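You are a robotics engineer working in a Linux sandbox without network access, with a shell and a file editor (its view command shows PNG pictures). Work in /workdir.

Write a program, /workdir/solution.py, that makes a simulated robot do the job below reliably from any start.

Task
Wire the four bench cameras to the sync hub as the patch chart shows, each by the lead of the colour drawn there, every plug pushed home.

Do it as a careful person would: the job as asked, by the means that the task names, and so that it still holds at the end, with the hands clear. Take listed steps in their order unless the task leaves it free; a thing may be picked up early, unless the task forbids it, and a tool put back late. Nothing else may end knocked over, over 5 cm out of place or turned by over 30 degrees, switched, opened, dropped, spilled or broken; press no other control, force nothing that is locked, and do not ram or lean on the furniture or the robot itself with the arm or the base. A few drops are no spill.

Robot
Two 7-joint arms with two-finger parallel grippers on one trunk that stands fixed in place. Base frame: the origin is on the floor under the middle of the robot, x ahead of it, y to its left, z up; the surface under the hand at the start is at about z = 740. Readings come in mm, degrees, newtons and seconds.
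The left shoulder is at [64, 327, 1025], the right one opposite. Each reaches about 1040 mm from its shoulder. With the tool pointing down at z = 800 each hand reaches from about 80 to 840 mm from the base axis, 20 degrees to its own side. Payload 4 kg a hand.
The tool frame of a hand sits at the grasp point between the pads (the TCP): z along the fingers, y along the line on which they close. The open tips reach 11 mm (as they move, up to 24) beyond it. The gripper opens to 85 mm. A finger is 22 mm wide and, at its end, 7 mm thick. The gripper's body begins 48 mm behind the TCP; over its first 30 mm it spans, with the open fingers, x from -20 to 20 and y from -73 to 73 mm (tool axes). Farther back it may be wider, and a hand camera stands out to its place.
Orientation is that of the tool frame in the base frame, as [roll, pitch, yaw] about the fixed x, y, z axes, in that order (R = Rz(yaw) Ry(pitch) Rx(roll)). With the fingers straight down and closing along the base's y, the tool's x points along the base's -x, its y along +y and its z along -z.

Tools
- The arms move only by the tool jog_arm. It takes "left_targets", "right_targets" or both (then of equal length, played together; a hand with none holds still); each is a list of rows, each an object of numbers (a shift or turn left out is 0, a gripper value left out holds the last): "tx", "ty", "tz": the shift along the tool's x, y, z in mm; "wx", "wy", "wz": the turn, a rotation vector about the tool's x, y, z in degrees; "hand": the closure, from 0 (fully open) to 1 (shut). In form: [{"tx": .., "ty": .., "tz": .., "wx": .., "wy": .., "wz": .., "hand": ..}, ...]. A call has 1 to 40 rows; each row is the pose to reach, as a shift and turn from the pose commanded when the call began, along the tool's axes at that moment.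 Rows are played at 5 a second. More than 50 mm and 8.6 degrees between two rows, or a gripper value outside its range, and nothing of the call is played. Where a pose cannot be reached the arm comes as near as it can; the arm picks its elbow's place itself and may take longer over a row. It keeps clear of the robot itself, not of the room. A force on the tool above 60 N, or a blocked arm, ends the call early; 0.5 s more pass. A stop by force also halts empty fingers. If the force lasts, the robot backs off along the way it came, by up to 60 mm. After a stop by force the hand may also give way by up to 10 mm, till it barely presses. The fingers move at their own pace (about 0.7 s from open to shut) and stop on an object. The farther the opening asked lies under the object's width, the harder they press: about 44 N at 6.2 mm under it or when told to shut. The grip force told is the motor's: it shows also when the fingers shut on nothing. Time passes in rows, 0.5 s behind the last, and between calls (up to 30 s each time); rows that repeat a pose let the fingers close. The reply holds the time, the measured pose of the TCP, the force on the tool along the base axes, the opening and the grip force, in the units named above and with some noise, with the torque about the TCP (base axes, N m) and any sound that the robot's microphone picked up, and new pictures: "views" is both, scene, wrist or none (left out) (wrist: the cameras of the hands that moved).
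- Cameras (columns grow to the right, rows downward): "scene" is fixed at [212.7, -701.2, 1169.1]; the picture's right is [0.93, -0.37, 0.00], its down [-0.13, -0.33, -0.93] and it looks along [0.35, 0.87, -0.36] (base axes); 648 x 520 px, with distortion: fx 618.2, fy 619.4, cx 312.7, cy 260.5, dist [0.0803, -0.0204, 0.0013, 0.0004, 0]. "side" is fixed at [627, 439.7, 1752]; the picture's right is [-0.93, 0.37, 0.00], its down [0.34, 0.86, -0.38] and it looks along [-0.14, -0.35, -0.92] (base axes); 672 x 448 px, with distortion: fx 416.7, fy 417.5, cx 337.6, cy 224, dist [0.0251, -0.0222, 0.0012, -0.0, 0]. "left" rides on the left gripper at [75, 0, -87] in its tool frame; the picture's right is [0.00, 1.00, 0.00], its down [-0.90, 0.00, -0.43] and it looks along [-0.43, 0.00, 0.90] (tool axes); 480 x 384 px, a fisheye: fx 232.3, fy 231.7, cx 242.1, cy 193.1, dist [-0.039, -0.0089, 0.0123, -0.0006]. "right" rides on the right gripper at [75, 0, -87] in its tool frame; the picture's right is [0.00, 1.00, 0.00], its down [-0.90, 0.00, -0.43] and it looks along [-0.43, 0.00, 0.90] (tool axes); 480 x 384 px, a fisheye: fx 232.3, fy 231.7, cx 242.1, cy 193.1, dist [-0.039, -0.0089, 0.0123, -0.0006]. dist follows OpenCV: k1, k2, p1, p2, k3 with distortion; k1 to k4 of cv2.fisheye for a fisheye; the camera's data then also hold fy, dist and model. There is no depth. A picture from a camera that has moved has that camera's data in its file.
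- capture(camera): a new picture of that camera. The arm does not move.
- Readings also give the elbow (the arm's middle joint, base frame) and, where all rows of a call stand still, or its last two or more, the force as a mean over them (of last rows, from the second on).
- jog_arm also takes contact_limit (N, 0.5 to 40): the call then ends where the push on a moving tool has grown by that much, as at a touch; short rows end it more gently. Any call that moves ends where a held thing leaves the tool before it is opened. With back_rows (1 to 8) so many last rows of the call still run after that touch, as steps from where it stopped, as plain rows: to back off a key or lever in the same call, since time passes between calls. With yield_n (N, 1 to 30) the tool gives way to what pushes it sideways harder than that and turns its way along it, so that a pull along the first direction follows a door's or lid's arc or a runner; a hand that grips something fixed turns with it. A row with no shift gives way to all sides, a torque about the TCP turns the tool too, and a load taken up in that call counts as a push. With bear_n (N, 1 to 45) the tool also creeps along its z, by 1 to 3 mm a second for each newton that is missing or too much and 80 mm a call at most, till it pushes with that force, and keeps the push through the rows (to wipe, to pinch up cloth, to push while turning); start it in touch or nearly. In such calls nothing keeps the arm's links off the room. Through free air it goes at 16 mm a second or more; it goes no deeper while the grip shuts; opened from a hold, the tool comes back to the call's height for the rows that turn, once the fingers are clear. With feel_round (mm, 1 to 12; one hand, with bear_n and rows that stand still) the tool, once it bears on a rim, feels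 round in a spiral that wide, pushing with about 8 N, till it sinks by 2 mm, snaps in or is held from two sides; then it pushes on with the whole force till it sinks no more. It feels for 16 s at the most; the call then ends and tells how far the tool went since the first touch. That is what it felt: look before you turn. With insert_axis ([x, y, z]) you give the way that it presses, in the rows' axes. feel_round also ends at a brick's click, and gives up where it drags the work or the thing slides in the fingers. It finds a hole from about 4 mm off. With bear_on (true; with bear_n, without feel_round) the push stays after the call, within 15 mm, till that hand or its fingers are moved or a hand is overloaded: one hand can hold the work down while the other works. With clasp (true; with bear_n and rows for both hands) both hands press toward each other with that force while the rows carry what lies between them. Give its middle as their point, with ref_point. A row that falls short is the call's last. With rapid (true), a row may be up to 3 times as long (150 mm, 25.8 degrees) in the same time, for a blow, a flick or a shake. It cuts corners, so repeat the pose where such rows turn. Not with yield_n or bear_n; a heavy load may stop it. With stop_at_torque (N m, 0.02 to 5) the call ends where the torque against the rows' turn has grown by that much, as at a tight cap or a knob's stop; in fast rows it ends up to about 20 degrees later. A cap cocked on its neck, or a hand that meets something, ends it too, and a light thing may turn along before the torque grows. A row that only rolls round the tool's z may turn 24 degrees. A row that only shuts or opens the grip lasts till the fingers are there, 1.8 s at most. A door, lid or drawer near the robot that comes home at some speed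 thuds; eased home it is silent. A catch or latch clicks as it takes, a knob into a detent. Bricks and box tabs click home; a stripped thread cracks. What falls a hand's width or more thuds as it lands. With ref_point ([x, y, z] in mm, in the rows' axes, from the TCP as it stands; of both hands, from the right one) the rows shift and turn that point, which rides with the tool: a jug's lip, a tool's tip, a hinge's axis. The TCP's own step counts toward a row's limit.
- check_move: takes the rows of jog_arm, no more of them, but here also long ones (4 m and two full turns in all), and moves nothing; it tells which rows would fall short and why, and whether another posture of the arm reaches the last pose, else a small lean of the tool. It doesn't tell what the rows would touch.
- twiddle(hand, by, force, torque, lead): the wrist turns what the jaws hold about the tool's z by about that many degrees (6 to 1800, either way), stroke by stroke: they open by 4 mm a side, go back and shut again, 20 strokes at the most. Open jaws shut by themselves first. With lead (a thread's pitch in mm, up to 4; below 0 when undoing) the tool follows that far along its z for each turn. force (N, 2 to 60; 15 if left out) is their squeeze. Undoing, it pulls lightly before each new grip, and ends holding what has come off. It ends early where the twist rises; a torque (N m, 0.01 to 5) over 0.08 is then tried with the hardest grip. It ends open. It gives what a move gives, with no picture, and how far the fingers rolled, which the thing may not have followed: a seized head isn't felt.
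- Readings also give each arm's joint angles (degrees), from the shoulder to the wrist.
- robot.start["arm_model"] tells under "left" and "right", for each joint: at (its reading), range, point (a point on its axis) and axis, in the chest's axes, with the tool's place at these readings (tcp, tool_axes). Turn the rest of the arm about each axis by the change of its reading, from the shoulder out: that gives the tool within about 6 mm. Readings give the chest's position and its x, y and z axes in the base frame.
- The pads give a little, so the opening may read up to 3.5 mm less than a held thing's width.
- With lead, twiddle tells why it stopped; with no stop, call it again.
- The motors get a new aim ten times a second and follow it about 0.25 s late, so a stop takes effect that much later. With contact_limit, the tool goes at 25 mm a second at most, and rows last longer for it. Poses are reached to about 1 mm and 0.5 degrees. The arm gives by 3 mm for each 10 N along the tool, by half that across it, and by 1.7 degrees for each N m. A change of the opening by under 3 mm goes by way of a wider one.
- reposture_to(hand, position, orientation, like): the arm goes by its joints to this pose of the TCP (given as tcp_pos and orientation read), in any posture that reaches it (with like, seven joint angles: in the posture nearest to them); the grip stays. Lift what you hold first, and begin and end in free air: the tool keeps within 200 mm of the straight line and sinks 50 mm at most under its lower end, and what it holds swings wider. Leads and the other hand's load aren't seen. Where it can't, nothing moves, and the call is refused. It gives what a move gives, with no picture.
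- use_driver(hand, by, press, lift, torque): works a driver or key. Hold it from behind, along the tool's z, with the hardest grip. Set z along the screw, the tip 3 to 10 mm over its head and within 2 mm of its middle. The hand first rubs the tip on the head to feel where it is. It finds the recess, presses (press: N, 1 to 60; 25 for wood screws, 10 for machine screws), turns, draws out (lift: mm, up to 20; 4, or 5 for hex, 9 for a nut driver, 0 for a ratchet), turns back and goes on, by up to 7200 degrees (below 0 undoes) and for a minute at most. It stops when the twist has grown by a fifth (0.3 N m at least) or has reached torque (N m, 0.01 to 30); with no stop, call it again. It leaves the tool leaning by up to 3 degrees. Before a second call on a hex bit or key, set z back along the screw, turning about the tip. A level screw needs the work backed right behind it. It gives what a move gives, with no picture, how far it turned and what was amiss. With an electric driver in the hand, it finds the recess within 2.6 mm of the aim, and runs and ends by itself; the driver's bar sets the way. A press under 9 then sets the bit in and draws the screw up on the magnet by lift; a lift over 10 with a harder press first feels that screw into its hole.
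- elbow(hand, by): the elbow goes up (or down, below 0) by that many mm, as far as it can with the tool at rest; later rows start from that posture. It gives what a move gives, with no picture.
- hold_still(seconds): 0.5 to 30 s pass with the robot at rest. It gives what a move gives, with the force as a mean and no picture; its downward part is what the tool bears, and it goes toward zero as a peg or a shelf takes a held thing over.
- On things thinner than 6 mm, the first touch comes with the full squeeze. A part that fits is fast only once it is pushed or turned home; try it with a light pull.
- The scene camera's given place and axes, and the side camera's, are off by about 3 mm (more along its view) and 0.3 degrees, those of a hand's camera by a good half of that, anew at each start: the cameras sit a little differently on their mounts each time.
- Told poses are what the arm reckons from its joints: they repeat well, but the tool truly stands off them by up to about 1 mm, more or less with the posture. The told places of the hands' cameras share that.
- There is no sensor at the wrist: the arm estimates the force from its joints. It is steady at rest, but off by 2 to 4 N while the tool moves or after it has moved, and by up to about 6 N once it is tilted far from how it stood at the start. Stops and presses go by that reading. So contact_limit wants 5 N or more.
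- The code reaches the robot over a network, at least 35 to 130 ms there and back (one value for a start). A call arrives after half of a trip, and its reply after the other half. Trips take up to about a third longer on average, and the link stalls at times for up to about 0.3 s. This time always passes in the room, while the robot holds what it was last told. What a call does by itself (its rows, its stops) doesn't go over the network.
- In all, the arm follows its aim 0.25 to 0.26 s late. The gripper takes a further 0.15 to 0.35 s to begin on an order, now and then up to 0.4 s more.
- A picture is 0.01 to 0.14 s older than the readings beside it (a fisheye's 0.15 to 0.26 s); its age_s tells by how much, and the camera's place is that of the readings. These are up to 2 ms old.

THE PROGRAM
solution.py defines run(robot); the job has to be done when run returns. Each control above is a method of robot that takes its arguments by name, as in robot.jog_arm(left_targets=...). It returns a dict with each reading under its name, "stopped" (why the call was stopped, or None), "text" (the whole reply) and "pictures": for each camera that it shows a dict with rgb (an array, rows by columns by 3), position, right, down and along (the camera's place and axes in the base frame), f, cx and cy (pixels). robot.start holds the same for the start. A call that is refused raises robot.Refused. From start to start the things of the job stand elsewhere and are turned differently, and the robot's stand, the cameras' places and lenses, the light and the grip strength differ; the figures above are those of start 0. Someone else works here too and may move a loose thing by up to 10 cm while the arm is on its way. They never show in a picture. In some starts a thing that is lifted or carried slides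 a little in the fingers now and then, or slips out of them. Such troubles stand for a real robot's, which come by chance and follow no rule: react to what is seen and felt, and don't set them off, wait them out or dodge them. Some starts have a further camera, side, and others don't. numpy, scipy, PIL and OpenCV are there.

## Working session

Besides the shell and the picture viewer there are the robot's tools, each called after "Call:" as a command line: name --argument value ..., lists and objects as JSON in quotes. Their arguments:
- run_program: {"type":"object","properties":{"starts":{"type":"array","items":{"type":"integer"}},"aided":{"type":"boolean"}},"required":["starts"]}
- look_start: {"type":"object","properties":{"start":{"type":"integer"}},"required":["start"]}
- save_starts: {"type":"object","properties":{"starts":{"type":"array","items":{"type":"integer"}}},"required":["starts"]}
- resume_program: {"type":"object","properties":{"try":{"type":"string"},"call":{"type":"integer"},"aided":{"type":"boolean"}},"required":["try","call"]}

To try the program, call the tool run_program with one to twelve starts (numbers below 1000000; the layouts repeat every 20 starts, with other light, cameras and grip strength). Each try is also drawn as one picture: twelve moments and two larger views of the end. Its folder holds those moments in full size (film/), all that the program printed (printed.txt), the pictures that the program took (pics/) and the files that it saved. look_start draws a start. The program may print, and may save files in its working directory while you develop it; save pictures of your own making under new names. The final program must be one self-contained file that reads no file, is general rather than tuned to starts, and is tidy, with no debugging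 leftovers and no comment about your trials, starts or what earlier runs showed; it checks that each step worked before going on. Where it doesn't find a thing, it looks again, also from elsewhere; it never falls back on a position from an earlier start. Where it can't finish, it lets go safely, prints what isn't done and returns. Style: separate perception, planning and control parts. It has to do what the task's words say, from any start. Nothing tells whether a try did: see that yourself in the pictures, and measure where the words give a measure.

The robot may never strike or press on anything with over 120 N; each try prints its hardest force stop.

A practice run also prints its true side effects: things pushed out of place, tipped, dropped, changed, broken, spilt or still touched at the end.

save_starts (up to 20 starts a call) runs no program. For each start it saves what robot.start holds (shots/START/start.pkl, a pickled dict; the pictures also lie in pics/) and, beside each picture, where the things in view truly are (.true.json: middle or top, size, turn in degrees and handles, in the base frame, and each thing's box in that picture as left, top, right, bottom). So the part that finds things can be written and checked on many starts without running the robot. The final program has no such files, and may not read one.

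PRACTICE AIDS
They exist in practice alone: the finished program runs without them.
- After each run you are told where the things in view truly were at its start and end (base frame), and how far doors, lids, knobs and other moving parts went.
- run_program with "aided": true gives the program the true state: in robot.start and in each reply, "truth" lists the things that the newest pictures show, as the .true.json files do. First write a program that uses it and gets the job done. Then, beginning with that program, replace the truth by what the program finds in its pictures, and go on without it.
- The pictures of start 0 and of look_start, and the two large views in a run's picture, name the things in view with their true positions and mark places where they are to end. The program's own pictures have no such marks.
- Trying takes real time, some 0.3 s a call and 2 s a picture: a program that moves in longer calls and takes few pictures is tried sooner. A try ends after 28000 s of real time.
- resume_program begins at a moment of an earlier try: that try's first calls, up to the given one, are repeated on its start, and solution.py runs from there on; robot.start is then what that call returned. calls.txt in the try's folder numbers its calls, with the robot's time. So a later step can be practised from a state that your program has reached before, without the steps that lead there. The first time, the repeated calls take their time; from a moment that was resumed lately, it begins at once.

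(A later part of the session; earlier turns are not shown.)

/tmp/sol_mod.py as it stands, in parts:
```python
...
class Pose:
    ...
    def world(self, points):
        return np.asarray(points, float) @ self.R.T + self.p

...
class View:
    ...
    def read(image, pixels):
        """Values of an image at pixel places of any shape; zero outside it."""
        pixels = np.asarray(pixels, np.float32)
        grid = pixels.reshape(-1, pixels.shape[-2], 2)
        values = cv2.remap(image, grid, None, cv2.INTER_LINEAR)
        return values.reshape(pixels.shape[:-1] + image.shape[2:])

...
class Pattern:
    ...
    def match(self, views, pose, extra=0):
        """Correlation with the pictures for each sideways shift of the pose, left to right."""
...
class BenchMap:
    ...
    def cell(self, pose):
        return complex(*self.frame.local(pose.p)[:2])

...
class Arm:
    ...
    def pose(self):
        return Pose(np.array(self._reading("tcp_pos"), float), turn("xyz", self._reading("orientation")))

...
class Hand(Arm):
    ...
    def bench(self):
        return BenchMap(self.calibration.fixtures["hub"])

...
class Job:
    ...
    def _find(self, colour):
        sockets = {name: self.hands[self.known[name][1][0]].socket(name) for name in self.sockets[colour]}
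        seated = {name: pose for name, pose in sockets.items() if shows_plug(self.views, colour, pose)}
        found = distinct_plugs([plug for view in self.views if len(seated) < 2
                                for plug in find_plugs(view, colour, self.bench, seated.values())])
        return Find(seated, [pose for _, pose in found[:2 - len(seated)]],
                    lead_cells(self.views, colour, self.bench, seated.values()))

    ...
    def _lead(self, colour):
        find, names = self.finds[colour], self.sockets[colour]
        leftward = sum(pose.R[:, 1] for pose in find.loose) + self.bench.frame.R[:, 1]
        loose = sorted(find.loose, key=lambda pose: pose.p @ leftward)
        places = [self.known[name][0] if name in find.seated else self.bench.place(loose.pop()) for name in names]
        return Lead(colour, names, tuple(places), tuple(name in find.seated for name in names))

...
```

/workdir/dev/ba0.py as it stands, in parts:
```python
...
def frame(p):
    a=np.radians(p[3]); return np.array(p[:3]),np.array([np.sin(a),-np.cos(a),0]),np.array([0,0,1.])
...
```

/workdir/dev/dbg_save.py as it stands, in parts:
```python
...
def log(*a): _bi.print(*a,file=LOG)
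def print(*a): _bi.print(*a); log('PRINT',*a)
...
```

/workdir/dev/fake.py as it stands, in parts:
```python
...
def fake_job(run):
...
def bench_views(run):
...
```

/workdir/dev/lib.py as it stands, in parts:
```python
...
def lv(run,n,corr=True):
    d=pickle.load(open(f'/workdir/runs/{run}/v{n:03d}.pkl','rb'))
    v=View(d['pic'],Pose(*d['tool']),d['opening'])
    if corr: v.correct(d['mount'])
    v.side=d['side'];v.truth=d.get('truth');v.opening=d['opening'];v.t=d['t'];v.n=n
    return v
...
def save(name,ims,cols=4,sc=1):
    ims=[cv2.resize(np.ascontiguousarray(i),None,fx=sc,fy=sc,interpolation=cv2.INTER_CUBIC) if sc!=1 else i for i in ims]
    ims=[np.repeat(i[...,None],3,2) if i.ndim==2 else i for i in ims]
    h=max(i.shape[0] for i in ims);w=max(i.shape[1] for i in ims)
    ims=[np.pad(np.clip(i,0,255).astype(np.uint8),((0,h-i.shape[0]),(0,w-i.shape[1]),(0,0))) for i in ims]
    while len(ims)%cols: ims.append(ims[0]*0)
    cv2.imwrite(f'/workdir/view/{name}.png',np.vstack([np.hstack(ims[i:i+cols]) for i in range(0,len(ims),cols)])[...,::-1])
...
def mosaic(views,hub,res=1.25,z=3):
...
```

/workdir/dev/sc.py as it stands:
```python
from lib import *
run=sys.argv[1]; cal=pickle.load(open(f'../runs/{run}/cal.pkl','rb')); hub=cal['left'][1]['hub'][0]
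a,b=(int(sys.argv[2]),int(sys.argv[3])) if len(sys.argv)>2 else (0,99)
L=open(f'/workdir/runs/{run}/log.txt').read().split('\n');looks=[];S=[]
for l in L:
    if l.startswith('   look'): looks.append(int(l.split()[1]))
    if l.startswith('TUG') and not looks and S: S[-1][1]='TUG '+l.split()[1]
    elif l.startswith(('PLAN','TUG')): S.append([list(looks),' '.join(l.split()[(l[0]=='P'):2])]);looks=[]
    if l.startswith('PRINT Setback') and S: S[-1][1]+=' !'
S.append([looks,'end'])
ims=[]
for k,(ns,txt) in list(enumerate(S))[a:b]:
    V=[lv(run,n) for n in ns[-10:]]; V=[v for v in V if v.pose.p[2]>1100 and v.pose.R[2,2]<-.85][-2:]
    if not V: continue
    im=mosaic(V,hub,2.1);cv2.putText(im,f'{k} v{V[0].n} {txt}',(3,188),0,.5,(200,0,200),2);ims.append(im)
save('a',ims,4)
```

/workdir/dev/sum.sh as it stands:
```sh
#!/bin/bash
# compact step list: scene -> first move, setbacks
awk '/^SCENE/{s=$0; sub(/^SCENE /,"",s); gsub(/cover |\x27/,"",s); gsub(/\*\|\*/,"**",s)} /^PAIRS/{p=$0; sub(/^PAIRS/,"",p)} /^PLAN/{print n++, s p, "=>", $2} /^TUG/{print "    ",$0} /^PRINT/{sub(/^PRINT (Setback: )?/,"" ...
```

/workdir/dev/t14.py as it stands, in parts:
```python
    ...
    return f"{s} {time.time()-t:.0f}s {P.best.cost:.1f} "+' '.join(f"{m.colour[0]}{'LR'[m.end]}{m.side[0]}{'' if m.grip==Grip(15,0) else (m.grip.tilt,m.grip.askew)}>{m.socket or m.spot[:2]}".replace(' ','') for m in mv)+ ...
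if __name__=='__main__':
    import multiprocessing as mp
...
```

```bash
cd /workdir && ls runs | tail -14; ls runs/016_start75 | head; grep -v '^#' runs/016_start75/log.txt | cut -c1-220 | head -90
```

```text
014_start59
015_start44
016_start61
016_start62
016_start64
016_start66
016_start68
016_start69
016_start72
016_start73
016_start74
016_start75
016_start77
016_start78
cal.pkl
calls.txt
film
film.png
log.txt
pics
printed.txt
solution.py
v001.pkl
v002.pkl
   #1 l 1.8 6 [ 457.2  169.7 1038.5] 0.0 F [-0.8  0.2  0.5] w 85.1 E [83, 339, 1445] j [-6, 4, -40, 112, 26, 44, 131]
   look 1 left
   #3 r 3.6 6 [ 457.5 -170.8 1038.2] 0.1 F [-1.6 -0.2 -0.6] w 85.1 E [85, -343, 1445] j [-12, 4, -46, 112, 27, 44, 130]
   look 2 right
   #5 l 8.6 6 [ 435.1  280.1 1024.8] -0.2 F [-0.1 -0.5 -1.8] w 85.1 E [152, 378, 1433] j [-24, 15, -39, 97, 10, 72, 162]
   #6 r 10.5 6 [ 435.1 -319.2 1025. ] 0.0 F [-0.1  0.1  0.2] w 85.1 E [147, -404, 1430] j [-37, 16, -49, 98, 13, 72, 165]
   #7 l 12.3 6 [470.2 210.8 915.5] 0.3 F [-0.8  0.8 -0.6] w 85.1 E [180, 334, 1428] j [1, 17, -25, 120, 32, 30, 130]
   look 3 left
   #9 l 14.2 6 [ 434.9  279.  1024.5] 0.1 F [-0.1  0.  -1.5] w 85.1 E [154, 384, 1431] j [-26, 16, -43, 97, 11, 72, 161]
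   #10 r 15.9 6 [ 470.5 -250.5  915.5] -0.2 F [-1.  -0.7 -1.1] w 85.1 E [173, -362, 1429] j [-12, 17, -33, 122, 33, 29, 134]
   look 4 right
   #12 r 19.4 9 [ 542.7 -140.4 1129.6] 5.0 F [-1.7 -0.6 -1.9] w 85.1 E [66, -336, 1446] j [5, 1, -32, 118, 76, 28, 88]
   look 5 right
   #14 r 24.9 12 [ 490.8 -333.9  821.5] 0.3 F [ 0.9 -0.3 -0.3] w 85.1 E [260, -417, 1384] j [-22, 32, -28, 122, 49, 20, 134]
   look 6 right
   #16 r 26.7 6 [ 490.7 -211.5  822.1] -0.2 F [-0.8  0.3 -0.9] w 85.1 E [285, -337, 1380] j [0, 33, -26, 118, 48, 25, 117]
   look 7 right
   #18 r 28.7 7 [489.8 -34.9 822.1] -0.1 F [ 0.1 -0.3 -1.3] w 85.1 E [310, -229, 1347] j [23, 40, -26, 102, 46, 38, 102]
   look 8 right
   #20 r 30.5 6 [498.7 -42.3 855.8] -24.8 F [ 0.2 -0.5 -0.2] w 85.1 E [317, -237, 1345] j [21, 41, -27, 90, 31, 53, 95]
   look 9 right
   #22 r 34.3 11 [ 435.  -320.3 1024.7] -0.2 F [-0.5 -0.4 -0.6] w 85.1 E [146, -397, 1431] j [-34, 16, -45, 97, 11, 72, 167]
   #23 l 36.4 8 [490.3 293.8 821.6] 0.1 F [-0.8  0.  -1. ] w 85.1 E [266, 369, 1389] j [-9, 30, -20, 122, 42, 19, 134]
   look 10 left
   #25 l 38.3 6 [489.9 171.7 822.1] -0.3 F [-0.4  0.5  0.5] w 85.1 E [279, 289, 1382] j [12, 32, -17, 116, 40, 24, 119]
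   look 11 left
   #27 l 40.3 7 [490.4  -5.7 823.7] -0.1 F [ 0.5  0.4 -1.1] w 85.1 E [297, 190, 1343] j [32, 41, -18, 96, 37, 39, 107]
   look 12 left
   #29 l 42.1 6 [498.5   1.9 856. ] 24.9 F [-0.2 -0.5 -1.1] w 85.1 E [302, 191, 1340] j [31, 42, -17, 85, 23, 54, 98]
   look 13 left
SURVEY {'A': ('yellow', 3), 'B': ('red', 5), 'C': ('green', 2), 'D': ('blue', 4)} [559.  -20.3 782.3] -0.2
   #31 l 45.9 11 [ 433.1  279.3 1025.5] 0.2 F [ 0.1  0.3 -1.6] w 85.1 E [148, 363, 1435] j [-17, 13, -30, 97, 7, 71, 164]
   look 14 left
   look 15 right
   #34 l 49.7 10 [383.9  17.  895. ] -0.2 F [ 0.1 -0.3 -1.9] w 85.1 E [264, 246, 1383] j [24, 32, -30, 98, 19, 55, 119]
   look 16 left
UPPER 16 yellow blue []
SCENE y:-80,190,13|-61,112,10 r:-57,-221,19|-31,-298,18 g:-118,346,-9|-132,267,-10 b:-47,-77,-24|-84,-150,-26 cover []
PAIRS
PLAN bLl>4 gRl>(-150,-32,-45) gLl>2 gRr>C yRl>3 yLl>A rLr>(-70,96,45) rRr>5 rLl>B bRr>D 21.0
   #36 l 62.0 7 [494.2 -88.6 843. ] -24.0 F [-0.3 -0.3 -1.4] w 25.9 E [318, 180, 1321] j [31, 46, -27, 85, 38, 44, 130]
   look 17 left
   #38 l 63.3 2 [487.5 -90.9 790.9] -26.7 F [-1.5 -0.6 -1.1] w 25.9 E [327, 161, 1302] j [33, 49, -23, 89, 41, 36, 128]
   #39 l 64.8 3 [487.3 -89.2 768.2] -26.7 F [-1.6  0.4  1. ] w 25.9 E [335, 153, 1290] j [34, 51, -22, 89, 42, 34, 127] contact_limit
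   #40 l 66.3 3 [487.3 -89.1 768.5] -26.7 F [-0.9 -0.1  1. ] w 15.1 E [335, 153, 1290] j [34, 51, -22, 89, 42, 34, 127]
   look 18 left
   advance blue -0.4
   #42 l 67.8 4 [487.7 -89.2 834.2] -26.7 F [ 0.1 -0.1 -1.5] w 15.1 E [320, 180, 1320] j [31, 46, -27, 87, 38, 43, 132]
   #43 l 69.9 8 [504.1 -36.5 808.6] -0.0 F [-0.7  1.2 -0.8] w 15.1 E [306, 161, 1322] j [36, 45, -16, 90, 35, 40, 108]
   look 19 left
   advance blue -0.4
   #45 l 71.0 2 [520.4 -37.4 803.4] -0.0 F [-1.4  0.9 -0.9] w 15.1 E [317, 161, 1313] j [34, 47, -16, 87, 35, 41, 110]
   #46 l 72.7 6 [532.1 -37.2 804. ] -0.4 F [-8.3  2.9  1.3] w 15.1 E [326, 164, 1306] j [33, 48, -17, 84, 34, 43, 113] contact_limit
   depth [-6.3  0.   0.1]
   depth [-6.3  0.   0.1]
   #47 l 75.3 9 [537.8 -37.3 804.2] -0.6 F [-3.   0.4 -0.2] w 15.1 E [331, 167, 1303] j [32, 49, -18, 83, 34, 44, 114] contact_limit heard: snap stopped in row 9 (left hand): the force on the tool changed by as much as w
   #48 l 76.8 3 [538.8 -37.3 804.3] -0.6 F [-1.8  0.  -1.3] w 20.0 E [329, 166, 1304] j [32, 49, -17, 84, 34, 43, 113]
   #49 l 78.8 7 [508.5 -36.7 874.2] -0.6 F [-0.5  0.6 -1.2] w 20.0 E [294, 188, 1345] j [32, 41, -20, 85, 32, 50, 114]
   look 20 left
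   advance blue 2.7
   #51 l 81.6 11 [ 432.9  280.5 1024.2] -0.2 F [-0.5  0.9 -1.1] w 20.0 E [146, 361, 1435] j [-16, 13, -29, 98, 6, 71, 166]
   look 21 left
   look 22 right
SCENE y:-80,190,13|-56,117,17 r:-57,-221,20|-31,-298,18 g:-118,346,-9|-132,267,-10 b:*|-84,-150,-25 cover []
PAIRS
PLAN yRl>3 yLl>(-70,256,30) rLr>(-70,96,45) rRr>5 rLl>B bRr>D gRl>(-230,0,-45) gLl>2 gRr>C yLl>A 20.7
   #54 l 88.7 9 [485.5  90.9 843.3] 16.9 F [-0.7  0.5 -0.6] w 25.9 E [271, 229, 1375] j [27, 34, -14, 105, 35, 38, 98]
   look 23 left
   #56 l 90.1 2 [479.3  88.3 790.1] 12.8 F [ 0.   0.2 -0.6] w 25.9 E [291, 201, 1352] j [30, 39, -10, 109, 40, 29, 95]
   #57 l 91.5 3 [479.4  88.7 768.8] 12.8 F [-0.7  1.3 -1.5] w 25.9 E [299, 190, 1341] j [32, 41, -8, 110, 42, 25, 93] contact_limit
   #58 l 93.6 3 [479.4  88.7 768.8] 12.8 F [-0.6  1.5 -1.9] w 14.8 E [299, 190, 1341] j [32, 41, -8, 110, 42, 24, 93]
   look 24 left
   advance yellow -0.7
   #60 l 95.1 4 [478.8  88.7 833.3] 12.8 F [-0.2  0.3 -1. ] w 14.8 E [273, 230, 1373] j [26, 34, -15, 108, 36, 35, 100]
   #61 l 97.2 8 [505.5  -2.7 810.2] -0.2 F [-0.8 -0.2 -1.4] w 14.8 E [309, 186, 1332] j [31, 43, -18, 95, 38, 38, 108]
   look 25 left
   advance yellow -0.8
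   #63 l 98.3 2 [521.6  -3.2 803.3] -0.2 F [-1.5  0.4 -1.3] w 14.8 E [322, 188, 1322] j [30, 45, -18, 92, 38, 39, 110]
   #64 l 100.0 6 [533.6  -3.2 804.6] -0.2 F [-8.9  0.8  1.9] w 14.8 E [329, 192, 1317] j [28, 46, -19, 90, 37, 40, 112] contact_limit
   depth [-6.  -0.   0.5]
   depth [-6.  -0.   0.5]
   #65 l 102.5 9 [539.4  -3.5 804.9] -0.3 F [-1.4 -0.3 -1.6] w 14.8 E [336, 194, 1312] j [27, 47, -20, 88, 36, 42, 114] contact_limit heard: snap stopped in row 9 (left hand): the force on the tool changed by as much as 
   #66 l 104.1 3 [540.1  -3.6 804.8] -0.3 F [ 0.   0.3 -0.1] w 19.6 E [337, 194, 1311] j [27, 47, -20, 87, 36, 42, 114]
   #67 l 106.1 7 [510.3  -3.6 874.9] -0.3 F [-0.9  0.1 -1.7] w 19.6 E [299, 216, 1352] j [27, 39, -24, 89, 33, 49, 115]
   look 26 left
   advance yellow 3.3
   #69 l 108.9 11 [ 434.8  280.1 1024.8] 0.0 F [-1.1 -0.4 -1.4] w 19.6 E [151, 372, 1433] j [-21, 14, -35, 97, 8, 72, 164]
   look 27 left
   look 28 right
SCENE y:-80,192,28|* r:-57,-221,20|-31,-298,18 g:-118,346,-9|-132,267,-11 b:*|-84,-150,-26 cover []
```

```bash
cd /workdir && dev/sum.sh 016_start75 | head -60; cd dev && python sc.py 016_start75 0 16
```

```text
0 y:-80,190,13|-61,112,10 r:-57,-221,19|-31,-298,18 g:-118,346,-9|-132,267,-10 b:-47,-77,-24|-84,-150,-26 [] => bLl>4
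1 y:-80,190,13|-56,117,17 r:-57,-221,20|-31,-298,18 g:-118,346,-9|-132,267,-10 b:*|-84,-150,-25 [] => yRl>3
2 y:-80,192,28|* r:-57,-221,20|-31,-298,18 g:-118,346,-9|-132,267,-11 b:*|-84,-150,-26 [] => rLr>(-70,96,45)
3 y:-80,192,28|* r:-70,94,47|-42,-283,-57 g:-118,346,-9|-132,267,-10 b:*|-84,-149,-26 [] yr1r rb0r => rRr>5
4 y:-80,192,28|* r:-70,89,24|* g:-118,346,-9|-132,267,-10 b:*|-84,-150,-25 [] yr1r rb1r => rLl>B
5 y:-80,192,28|* r:** g:-119,346,-9|-133,267,-10 b:*|-84,-150,-25 [yL<r1.0] yr1r rb1r => bRr>D
6 y:-79,192,28|* r:** g:-118,346,-9|-132,267,-10 b:** [yL<r1.0] yr1r rb1r => gRl>(-230,-32,-45)
7 y:-79,192,28|* r:** g:-148,304,44|-227,-29,-46 b:** [yL<r1.0] yr1r rg1 rb1r gb1 => gLl>2
8 y:-80,192,28|* r:** g:*|-228,-53,-74 b:** [yL<r1.0] yr1r yg1g rg1g rb1r gb1 => gRr>C
9 y:-79,192,28|* r:** g:** b:** [yL<r1.0] yr1r yg1g rg1g rb1r gb1g => yLl>A
     ! the yellow plug isn't where it was.
10 y:-79,192,28|* r:** g:** b:** [yL<r1.0] yr1r yg1g rg1g rb1r gb1g => yLl(5,0)>A
     ! the yellow plug isn't where it was.
11 y:-80,192,28|* r:** g:** b:** [yL<r1.0] yr1r yg1g rg1g rb1r gb1g => yLl>A
     TUG yellow ('left', (-191, 152, 8), (-320, 134, 8))
     TUG yellow ('left', (-279, 26, -31), (-202, -20, -31))
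     TUG yellow ('right', (-290, -5, -32), (-239, -36, -77))
     TUG yellow ('right', (-290, -29, -24), (-235, -53, -69))
     TUG yellow ('right', (-279, -50, -18), (-239, -95, -108))
     TUG yellow ('right', (-276, -65, -33), (-226, -98, -78))
     TUG yellow ('right', (-282, -53, -9), (-260, -109, 81))
     TUG yellow ('right', (-290, -107, 44), (-247, -65, 89))
     TUG yellow ('right', (-290, -60, 17), (-249, -17, 62))
     TUG yellow ('right', (-267, -25, 1), (-238, 27, 91))
     TUG yellow ('left', (-260, 14, -19), (-249, -45, 71))
     TUG yellow ('right', (-259, -53, 8), (-188, 2, 8))
     TUG yellow ('right', (-268, -3, 6), (-179, 7, 6))
     TUG yellow ('left', (-244, 10, -8), (-160, 44, -8))
     TUG yellow ('left', (-268, 44, 6), (-244, 99, 96))
     pop
12 y:-153,454,95|-255,16,-113 r:** g:** b:** [] yr1 yg1 rg1g rb1r gb1g => yLl>A
13 y:*|-248,-2,-91 r:** g:** b:** [] yr1 yg1 rg1g rb1r gb1g => yRl>3
     ! All four cameras are wired as the chart shows.
```

View /workdir/view/a.png

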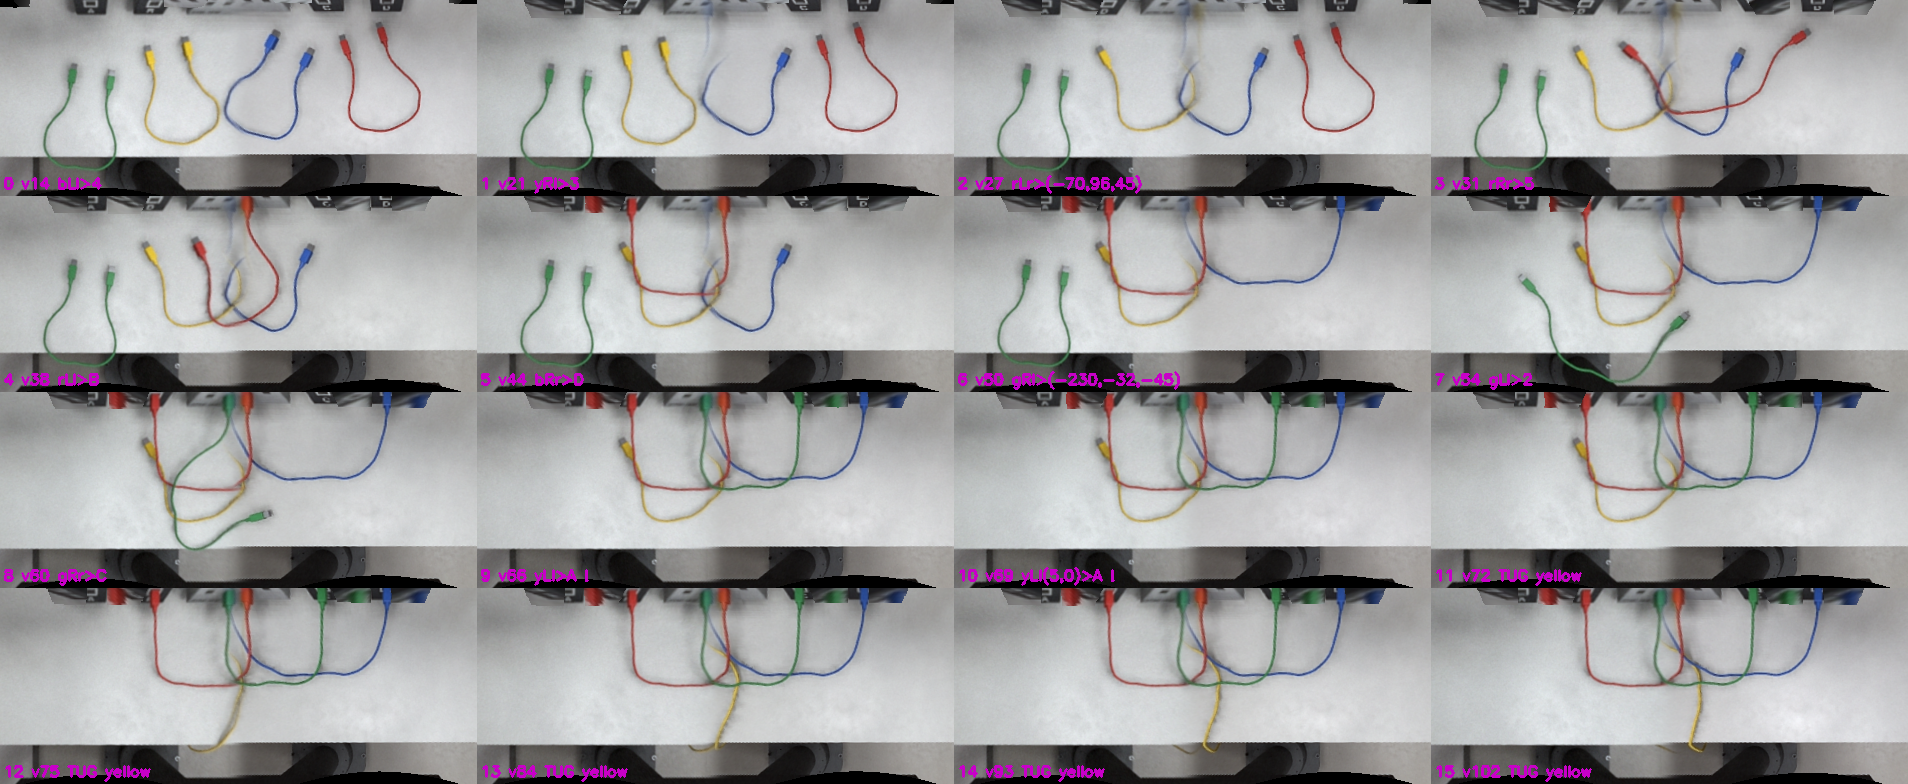

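```bash
cd /workdir && for r in 64 66 69 61 72 77 62 68 78 73 74; do echo "== $r: $(grep -c '^PLAN' runs/016_start$r/log.txt) plans, t=$(grep '#' runs/016_start$r/log.txt | tail -1 | awk '{print $3}')"; dev/sum.sh 016_start$r | grep -v '^[0-9]' | sed 's/^ *//' | tr '\n' ';' | cut -c1-700; echo; done; grep -n -i 'stopped' runs/016_start69/log.txt | grep -v 'changed by as much' | cut -c1-330
```

```text
== 64: 14 plans, t=568.6
! the blue plug slipped out of the fingers.;TUG green ('left', (-162, 285, 14), (-177, 343, 14));! the fingers shut at 7.2 mm, not on the green cable.;! All four cameras are wired as the chart shows.;

== 66: 11 plans, t=431.8
TUG red ('right', (-162, -208, -31), (-214, -177, -31));! the fingers shut at 7.7 mm, not on the red cable.;! All four cameras are wired as the chart shows.;

== 69: 15 plans, t=438.3
! the fingers shut at 6.8 mm, not on the yellow plug's sides.;! the red plug lies under another lead.;! the red plug lies under another lead.;TUG red ('right', (-214, -11, -5), (-289, -118, -5));! All four cameras are wired as the chart shows.;

== 61: 14 plans, t=442.0
! the red plug slipped out of the fingers.;! All four cameras are wired as the chart shows.;

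== 72: 11 plans, t=407.3
! All four cameras are wired as the chart shows.;

== 77: 12 plans, t=390.1
! All four cameras are wired as the chart shows.;

== 62: 10 plans, t=351.5
! All four cameras are wired as the chart shows.;

== 68: 17 plans, t=564.1
! the green plug has slid in the fingers.;! something is in the way of the right hand's fingers.;! something is in the way of the right hand's fingers.;TUG green ('right', (-195, -44, -35), (-277, -82, -35));! the red plug slipped out of the fingers.;thud;! the fingers shut at 7.6 mm, not on the red plug's sides.;! All four cameras are wired as the chart shows.;

== 78: 15 plans, t=620.6
pop;! the red plug lies under another lead.;! the red plug lies under another lead.;TUG red ('right', (-282, -100, 55), (-293, -230, 55));! All four cameras are wired as the chart shows.;

== 73: 11 plans, t=386.1
! the blue plug has slid in the fingers.;! All four cameras are wired as the chart shows.;

== 74: 13 plans, t=400.8
! the green plug slipped out of the fingers.;! the green plug slipped out of the fingers.;TUG green ('left', (-116, 245, 16), (-174, 229, 16));! All four cameras are wired as the chart shows.;

92:   #74 l 126.3 3 [560.8  30.2 778.1] -14.2 F [-4.   2.2 13.9] w 6.8 E [402, 289, 1267] j [8, 56, -44, 93, 65, 44, 112] stopped in row 1 (left hand): the force on the tool passed its limit at 60 N (the readings are from after the 
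```

```bash
cd /workdir && sed -n 82,97p runs/016_start69/log.txt | cut -c1-200; dev/sum.sh 016_start69; cd dev;  python sc.py 016_start69 0 16
```

```text
   look 25 left
   look 26 right
SCENE y:-108,76,-16|-127,2,-13 r:-81,-189,-24|-132,-259,-29 g:-43,343,8|-33,263,6 b:*|-184,-215,-54 cover ['yR<b0.5', 'bR<r0.2']
PAIRS rb1r
PLAN yRl>3 rLr>(-230,64,45) rRr>5 rLl>B bRr>D gRl>(-230,0,-45) gLl>2 gRr>C yLl>A 22.7
   #70 l 122.0 11 [562.3  36.2 844.4] -13.6 F [-0.7  0.7  0.7] w 26.0 E [379, 308, 1299] j [5, 50, -49, 90, 57, 51, 119]
   look 27 left
   across yellow 17 40 -26.0 13.0
   #72 l 123.7 4 [560.6  34.2 790.9] -13.2 F [-0.5  0.2  0.3] w 19.2 E [398, 294, 1273] j [7, 54, -45, 92, 63, 46, 113]
   #73 l 125.2 3 [560.7  33.3 768.9] -13.7 F [-0.2  0.2  0.9] w 19.2 E [405, 287, 1263] j [8, 56, -43, 93, 66, 44, 111] contact_limit
   #74 l 126.3 3 [560.8  30.2 778.1] -14.2 F [-4.   2.2 13.9] w 6.8 E [402, 289, 1267] j [8, 56, -44, 93, 65, 44, 112] stopped in row 1 (left hand): the force on the tool passed its limit at 60 N (the
PRINT Setback: the fingers shut at 6.8 mm, not on the yellow plug's sides.
   #75 l 127.9 3 [561.2  31.  779.3] -14.2 F [-1.2  1.3  3.2] w 19.6 E [402, 290, 1267] j [8, 55, -44, 93, 65, 45, 112]
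   #76 l 129.9 7 [532.3  39.6 840. ] -13.7 F [-1.1  0.2 -1.2] w 19.6 E [368, 308, 1311] j [6, 48, -49, 96, 59, 49, 114]
   #77 l 132.7 11 [ 585.5  329.6 1026.2] -0.3 F [-1.3  0.   0.2] w 19.6 E [304, 468, 1339] j [-28, 42, -60, 67, 36, 89, 155]
   look 28 left
0 y:-107,76,-16|-129,-2,-19 r:-80,-189,-22|-114,-261,-25 g:-42,343,8|-33,263,6 b:-92,-56,14|-80,-137,12 [] rb2b => bRr>(-190,-192,-30)
1 y:-107,76,-17|-129,-2,-19 r:-81,-189,-23|-132,-258,-24 g:-42,343,8|-33,262,6 b:-94,-58,8|-184,-193,-25 [] rb1r => bLl>4
2 y:-108,76,-16|-127,2,-13 r:-81,-189,-24|-132,-259,-29 g:-43,343,8|-33,263,6 b:*|-184,-215,-54 [yR<b0.5, bR<r0.2] rb1r => yRl>3
     ! the fingers shut at 6.8 mm, not on the yellow plug's sides.
3 y:-108,76,-16|-125,-12,-20 r:-81,-189,-24|-132,-259,-29 g:-42,343,8|-33,263,6 b:*|-183,-214,-60 [bR<r0.0] rb1r => yRr>3
4 y:-106,77,-13|* r:-80,-189,-24|-132,-259,-28 g:-42,343,8|-32,263,6 b:*|-183,-214,-60 [bR<r0.0] rb1r => rLr>(-110,0,15)
5 y:-106,77,-13|* r:-109,2,27|-133,-261,-34 g:-42,343,8|-32,263,6 b:*|-178,-212,-67 [rL<y1.0, rL<b1.0] rb0r => rRr>5
6 y:-106,77,-13|* r:-107,5,20|* g:-42,343,8|-32,263,6 b:*|-178,-212,-69 [rL<y1.0, rL<b0.7] rb1r => rLl>B
     ! the red plug lies under another lead.
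7 y:-105,77,-13|* r:-107,5,20|* g:-42,343,8|-32,263,6 b:*|-178,-212,-69 [rL<y1.0, rL<b0.6] rb1r => rLl(5,0)>B
     ! the red plug lies under another lead.
8 y:-105,77,-13|* r:-107,5,21|* g:-43,343,8|-33,263,6 b:*|-178,-212,-69 [rL<y1.0, rL<b1.0] rb1r => rLl>B
     TUG red ('right', (-214, -11, -5), (-289, -118, -5))
9 y:-105,77,-13|* r:-191,-27,57|* g:-43,343,8|-32,263,6 b:*|-178,-212,-70 [] rb0r => rLl>B
10 y:-105,78,-13|* r:** g:-42,343,8|-32,263,6 b:*|-178,-212,-70 [] yr0r rb1r => bRr>D
11 y:-89,101,19|* r:** g:-42,342,8|-32,262,6 b:** [] yr0r rb1r => gRl>(-110,0,-45)
12 y:-88,107,26|* r:** g:-44,344,39|-109,4,-50 b:** [] yr0r yg0g rg1g rb1r => gLl>2
13 y:-88,102,19|* r:** g:*|-105,3,-11 b:** [yL<g0.0] yr0r yg1g rg0g rb1r => gRr>C
14 y:-88,102,21|* r:** g:** b:** [] yr0r yg1g rg1g rb1r gb1g => yLl>A
     ! All four cameras are wired as the chart shows.
```

View /workdir/view/a.png

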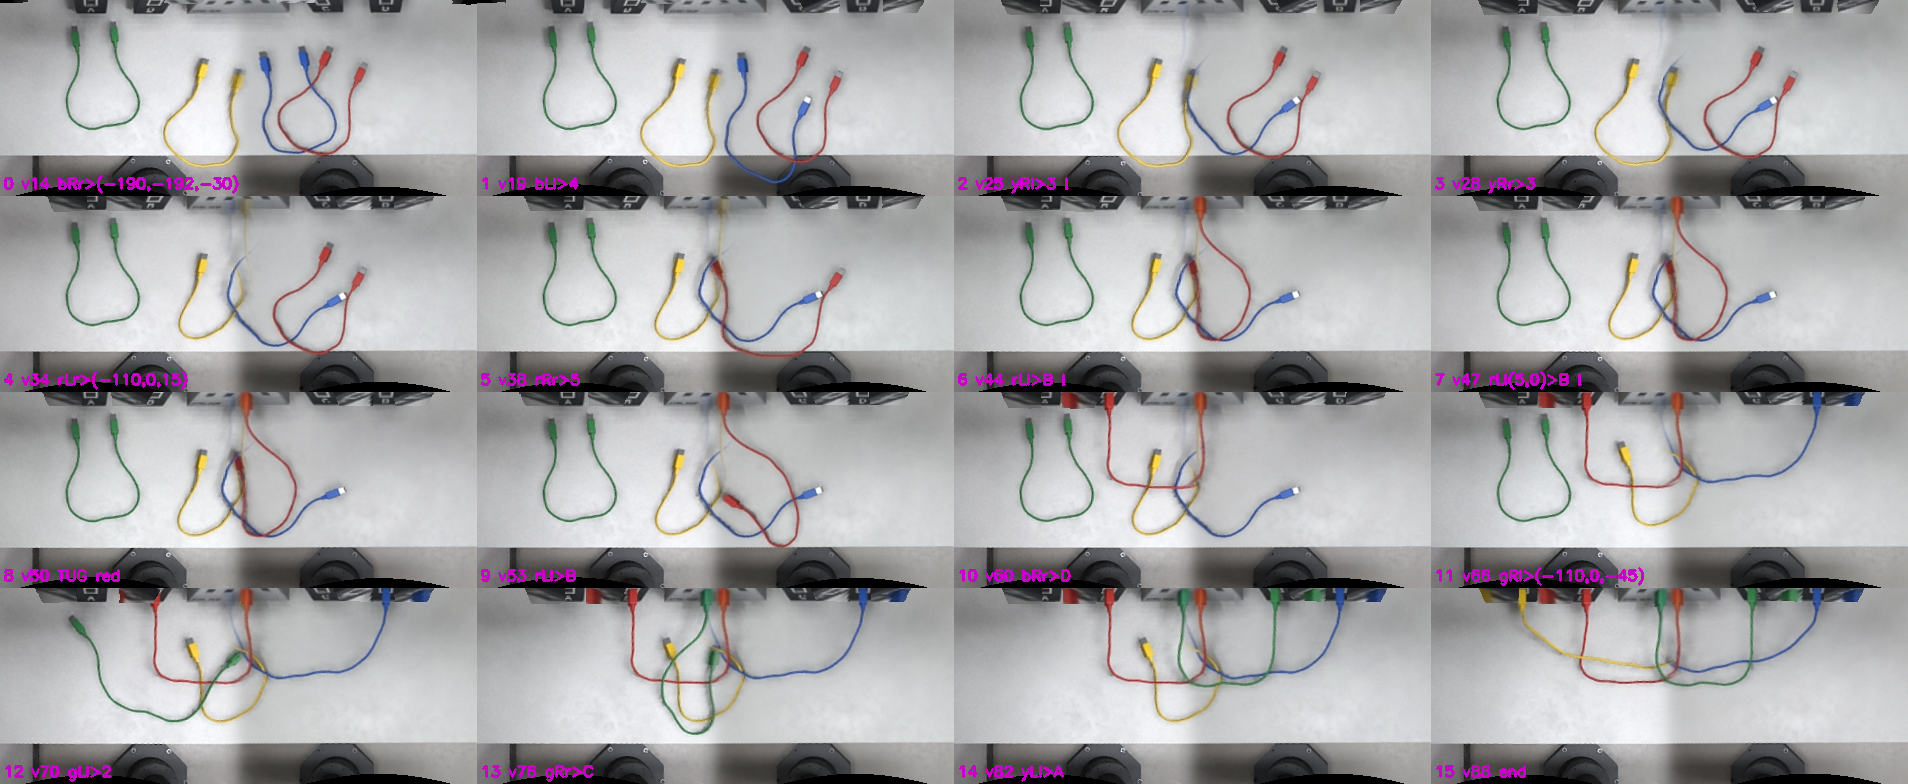

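```bash
cd /workdir/dev && cat lib.py | head -80; cat fake.py | head -60; cat t32.py
```

```text
import sys,glob,pickle,time,json,os
src=''.join(open(f).read() for f in sorted(glob.glob('/workdir/parts/*.py')))
open('/tmp/sol_mod.py','w').write(src)
sys.path.insert(0,'/tmp')
from sol_mod import *
np.set_printoptions(precision=2,suppress=True,linewidth=170)
def lv(run,n,corr=True):
    d=pickle.load(open(f'/workdir/runs/{run}/v{n:03d}.pkl','rb'))
    v=View(d['pic'],Pose(*d['tool']),d['opening'])
    if corr: v.correct(d['mount'])
    v.side=d['side'];v.truth=d.get('truth');v.opening=d['opening'];v.t=d['t'];v.n=n
    return v
def allv(run): return [lv(run,int(os.path.basename(f)[1:4])) for f in sorted(glob.glob(f'/workdir/runs/{run}/v[0-9]*.pkl'))]
def save(name,ims,cols=4,sc=1):
    ims=[cv2.resize(np.ascontiguousarray(i),None,fx=sc,fy=sc,interpolation=cv2.INTER_CUBIC) if sc!=1 else i for i in ims]
    ims=[np.repeat(i[...,None],3,2) if i.ndim==2 else i for i in ims]
    h=max(i.shape[0] for i in ims);w=max(i.shape[1] for i in ims)
    ims=[np.pad(np.clip(i,0,255).astype(np.uint8),((0,h-i.shape[0]),(0,w-i.shape[1]),(0,0))) for i in ims]
    while len(ims)%cols: ims.append(ims[0]*0)
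    cv2.imwrite(f'/workdir/view/{name}.png',np.vstack([np.hstack(ims[i:i+cols]) for i in range(0,len(ims),cols)])[...,::-1])
def plug_truth(things):
    out=[]
    for t in things:
        if t['name'].endswith('plug'):
            P=Pose.level(t['centre'],t['yaw']+90); out.append((t['name'].split()[0],P.shifted(x=12.5),t['tilt']))
    return out
def start_truth(s):
    seen={}
    for f in glob.glob(f'/workdir/shots/{s%20}/pics/*.true.json'):
        for t in json.load(open(f))['things']: seen[(t['name'],tuple(t['centre']))]=t
    return plug_truth(seen.values())
def rough7(s): return {k:Pose(*p) for k,p in pickle.load(open('/workdir/dev/rough7.pkl','rb'))[s].items()}
def crop(v,P,img=None,r=22,sc=8,draw=()):
    c=v.project(P).round().astype(int); o=c-r
    im=np.pad(v.rgb if img is None else np.repeat(np.clip(img,0,255)[...,None],3,2).astype(np.uint8),((r,r),(r,r),(0,0)))[c[1]:c[1]+2*r,c[0]:c[0]+2*r]
    im=cv2.resize(im,None,fx=sc,fy=sc,interpolation=cv2.INTER_CUBIC)
    for pose,col in draw:
        for piece in PLUG_PIECES:
            q=((v.project(pose.world(piece))-o+.5)*sc-.5).astype(np.int32)
            cv2.polylines(im,[cv2.convexHull(q)],True,col,1)
    return im[::-1,::-1]
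def mosaic(views,hub,res=1.25,z=3):
    xs=np.arange(30,-380,-res);ys=np.arange(500,-500,-res)
    X,Y=np.meshgrid(xs,ys,indexing='ij');P=np.stack([X+hub[0],Y+hub[1],0*X+740+z],-1)
    tot=0;w=1e-9
    for v in views:
        rgb=v.rgb.astype(np.float32);rgb=rgb/np.median(rgb[v.clear>0],0)*170
        im,seen=v.sample(rgb,P);k=seen*(300/np.linalg.norm(P-v.pose.p,axis=-1))**40*1e9
        tot=tot+im*k[...,None];w=w+k
    return np.ascontiguousarray(np.clip(tot/w[...,None],0,255).astype(np.uint8))
def scenes(run):
    L=open(f'/workdir/runs/{run}/log.txt').read().split('\n');out=[];looks=[]
    for l in L:
        if l.startswith('   look'): looks.append(int(l.split()[1]))
        if l.startswith('SCENE'): out.append(looks[-2:])
    return out
from lib import *
import types,re
WIR={'A':('yellow',3),'B':('red',5),'C':('green',2),'D':('blue',4)}
def fake_job(run):
    s=int(run.split('start')[1])%20
    st=pickle.load(open(f'../shots/{s}/start.pkl','rb'))
    station=Station(types.SimpleNamespace(start=st))
    cal=pickle.load(open(f'../runs/{run}/cal.pkl','rb'))
    for k,h in station.hands.items():
        h.calibration.mount=cal[k][0]; h.calibration.fixtures={n:Pose(*p) for n,p in cal[k][1].items()}
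    station.hub=station.hands['left'].calibration.fixtures['hub']
    return Job(station,WIR)
def bench_views(run):
    L=open(f'/workdir/runs/{run}/log.txt').read().split('\n');looks=[];S=[]
    for l in L:
        if l.startswith('   look'): looks.append(int(l.split()[1]))
        if l.startswith(('PLAN','TUG')): S.append(looks);looks=[]
    S.append(looks);out=[]
    for ns in S:
        V=[lv(run,n) for n in ns[-10:]]; V=[v for v in V if v.pose.p[2]>990 and v.pose.R[2,2]<-.85]
        out.append(V)
    return out
def draw_tug(job,tug,V):
    hub=job.station.hub.p; im=mosaic(V[:2],hub,1.25)
    px=lambda p:(int((500-(p[1]-hub[1]))/1.25),int((30-(p[0]-hub[0]))/1.25))
    if tug:
        cv2.arrowedLine(im,px(tug.start.p),px(tug.goal.p),(255,0,255),1)
        for T in (tug.start,tug.goal):
            for s in (1,-1): cv2.polylines(im,[np.array([px(T.world([x,s*y,0])) for x,y in ((-11,8),(11,8),(11,15),(-11,15))])],True,(0,0,0),1)
        cv2.putText(im,f'{tug.colour} {tug.side} {tug.start.yaw:.0f} {tug.goal.yaw:.0f}',(5,320),0,.6,(200,0,200),2)
    return im
def plan_tug(job,V,colour,end=None):
    job.views=V; job.finds={c:job._find(c) for c in job.sockets}
    got=[]
    job.station.use=lambda side:types.SimpleNamespace(tug=got.append)
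    if colour is None: colour=[c for c,f in job.finds.items() if not f.whole][0]
    job.tug_planner.tried=[]
    job._tug(colour,None if end is None else job._lead(colour).places[end])
    return got[0] if got else None
from fake import *
def trace_cable(cells, start, heading):
    """Points 10 mm apart along a lead's cells from a point on, straight through crossings and short gaps."""
    course, bends = [start], np.radians(np.arange(-40, 41, 4))
    for _ in range(int(CABLE_LENGTH + 60) // 5):
        ahead = (cells - course[-1]) * np.exp(-1j * (heading + bends))[:, None]
        on_line = np.exp(-(ahead.imag / 3) ** 2) * (ahead.real > 0) * np.clip(1.3 - ahead.real / 30, 0, 1)
        support = on_line.sum(axis=1) * np.cos(bends)
        if support.max() < 1:
            break
        heading += bends[support.argmax()]
        course.append(course[-1] + 5 * np.exp(1j * heading))
    return np.array(course[::2])
ims=[]
for run,ks in (('014_start44',(4,5,20)),('013_start21',(3,6,10,-2)),('013_start24',(3,6,10,-2)),('013_start27',(10,12,14,-2)),('013_start32',(5,8,-2)),('011_start16',(10,20))):
    job=fake_job(run); B=[V for V in bench_views(run) if len(V)>=2]
    for k in ks:
        if k>=len(B): continue
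        V=B[k]; job.views=V; job.finds={c:job._find(c) for c in job.sockets}
        hub=job.station.hub.p; im=mosaic(V[:2] if V[0].pose.p[2]>1100 else V[-2:],hub,1.6)[:215,90:560].copy()
        for c,f in job.finds.items():
            if len(f.seated)==2 or not len(f.cells): continue
            for n,p in enumerate((*f.loose,*f.seated.values())):
                st=job.bench.cell(p.shifted(x=-BODY_LENGTH-BOOT_LENGTH)); h=np.radians(job.bench.place(p)[2]+180)
                T=trace_cable(f.cells,st,h)
                for q in T: cv2.circle(im,(int((500-q.imag)/1.6)-90,int((30-q.real)/1.6)),1,(0,0,0) if n==0 else (255,0,255),-1)
                print(run[-2:],k,c[0],n,len(T)*10,end='; ')
                break
        cv2.putText(im,f'{run[-2:]} {k}',(2,14),0,.5,(200,0,200),2); ims.append(im)
save('a',ims,4)
```

```bash
cd /workdir/dev && cat > t33.py <<'E'
from fake import *
ims=[]
for a in sys.argv[1:]:
    run,ks=a.split(':'); job=fake_job(run); B=bench_views(run)
    for k in map(int,ks.split(',')):
        V=[v for v in B[k] if v.pose.p[2]>1100][-2:]; job.views=V; job.finds={c:job._find(c) for c in job.sockets}
        hub=job.station.hub.p; im=mosaic(V,hub,1.25); im2=im*0+255
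        for c,f in job.finds.items():
            col=dict(red=(255,0,0),green=(0,160,0),blue=(0,0,255),yellow=(200,170,0))[c]
            for q in f.cells:
                w=job.bench.frame.world([q.real,q.imag,0]); cv2.circle(im2,(int((500-(w[1]-hub[1]))/1.25),int((30-(w[0]-hub[0]))/1.25)),1,col,-1)
        ims+= [im[:290,150:650],im2[:290,150:650]]
save('a',ims,4)
E
python t33.py 016_start69:4,11 016_start75:2,4 016_start78:4,8
```

```text
(no output)
```

View /workdir/view/a.png

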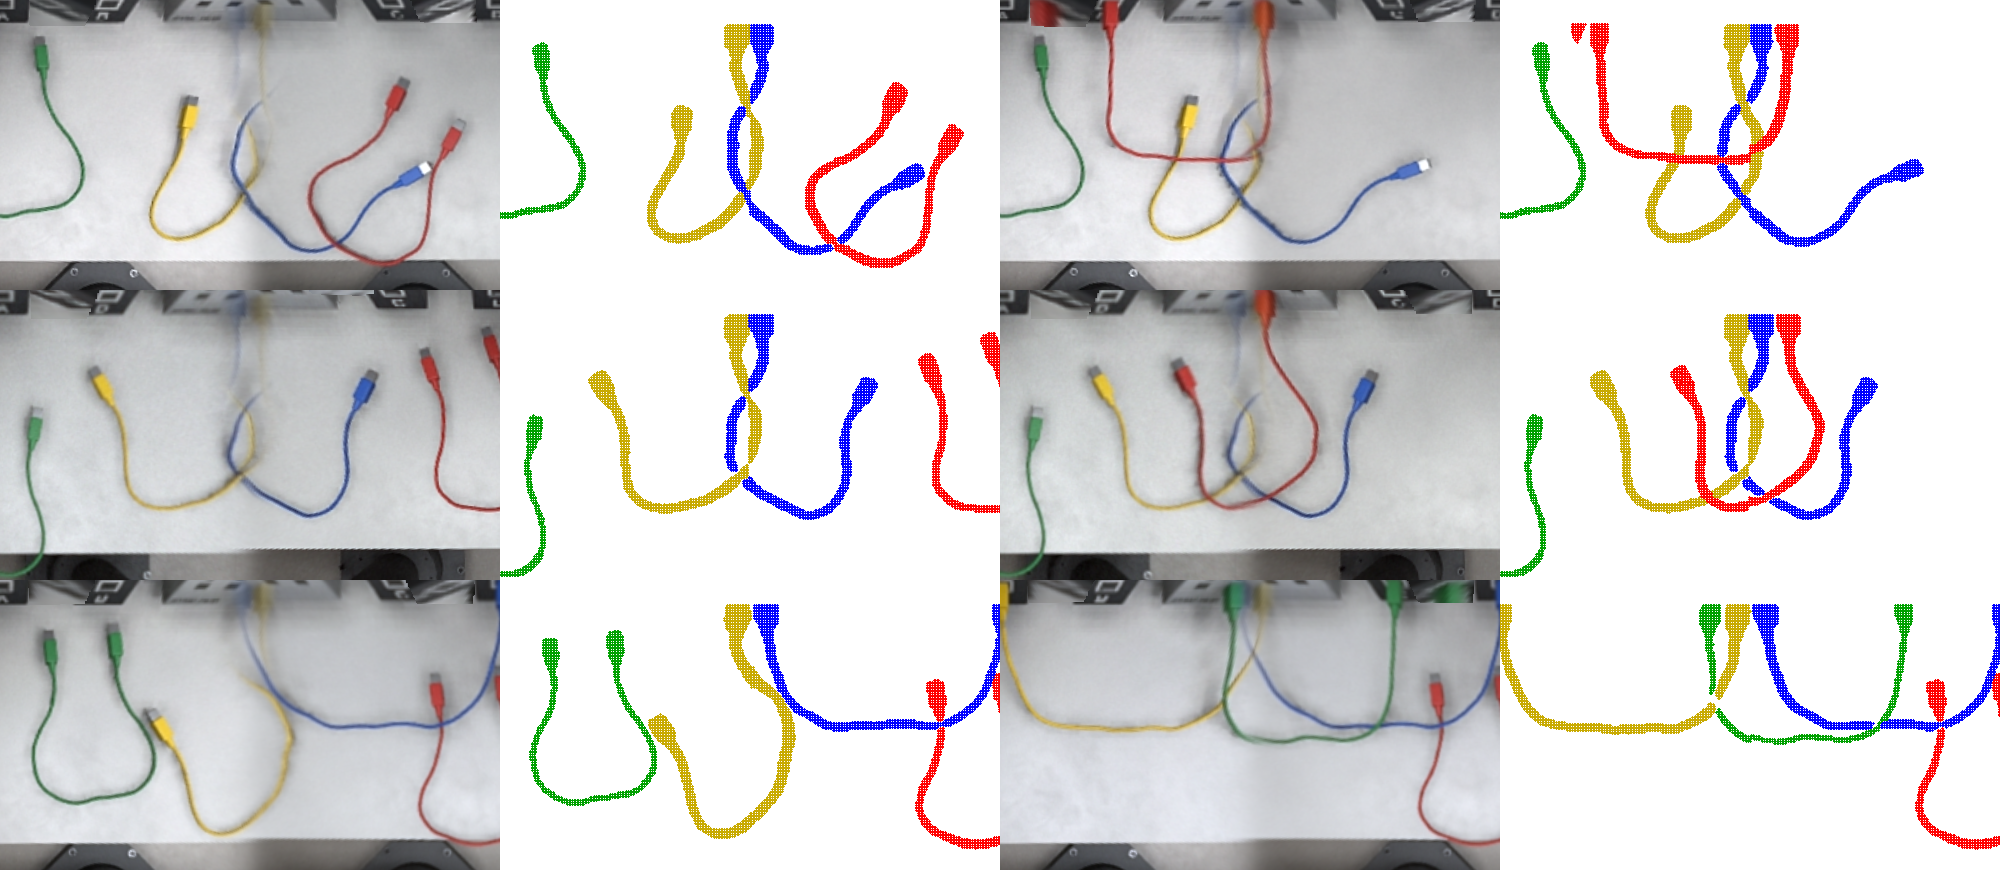

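```bash
cd /workdir/dev && cat > t34.py <<'E'
from fake import *
from multiprocessing import Pool
def steps(run):
    L=open(f'/workdir/runs/{run}/log.txt').read().split('\n');looks=[];S=[]
    for l in L:
        if l.startswith('   look'): looks.append(int(l.split()[1]))
        if l.startswith('PLAN'): S.append(dict(looks=looks,move=l.split()[1],out=[],n=0,tug=False));looks=[]
        if l.startswith('TUG'):
            if S and S[-1]['n']==0: S[-1]['tug']=True
            else: S.append(dict(looks=looks,move='',out=[],n=0,tug=True));looks=[]
        if S and re.match(r'   #',l): S[-1]['n']+=1
        if S and l.startswith('PRINT Setback'): S[-1]['out'].append(l[15:])
        if S and 'pop' in l: S[-1]['out'].append('pop')
    return S
def one(run):
    job=fake_job(run); R=[]
    for k,s in enumerate(steps(run)):
        if s['tug'] or not re.match('[rgby][LR]',s['move']): continue
        V=[lv(run,n) for n in s['looks'][-12:]]; V=[v for v in V if v.pose.p[2]>1100 and v.pose.R[2,2]<-.85][-2:]
        if len(V)<2: continue
        job.views=V; job.finds={c:job._find(c) for c in job.sockets}
        col=[c for c in job.sockets if c[0]==s['move'][0]][0]
        if not job.finds[col].whole: continue
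        place=job._lead(col).places['LR'.index(s['move'][1])]
        R.append(dict(run=run,k=k,move=s['move'],out=s['out'],place=place,colour=col,
            cells={c:f.cells for c,f in job.finds.items()},anchors={c:[job.bench.cell(p) for p in f.seated.values()] for c,f in job.finds.items()}))
    return R
if __name__=='__main__':
    runs=[os.path.basename(r) for r in sorted(glob.glob('../runs/01[1346]_*')) if os.path.exists(r+'/cal.pkl')]
    with Pool(os.cpu_count()) as p: R=sum(p.map(one,runs),[])
    pickle.dump(R,open('picks.pkl','wb')); print(len(runs),len(R))
E
nproc; time OMP_NUM_THREADS=1 python t34.py
```

```text
2
42 545
real	3m56.026s
user	6m51.515s
sys	0m3.077s
```

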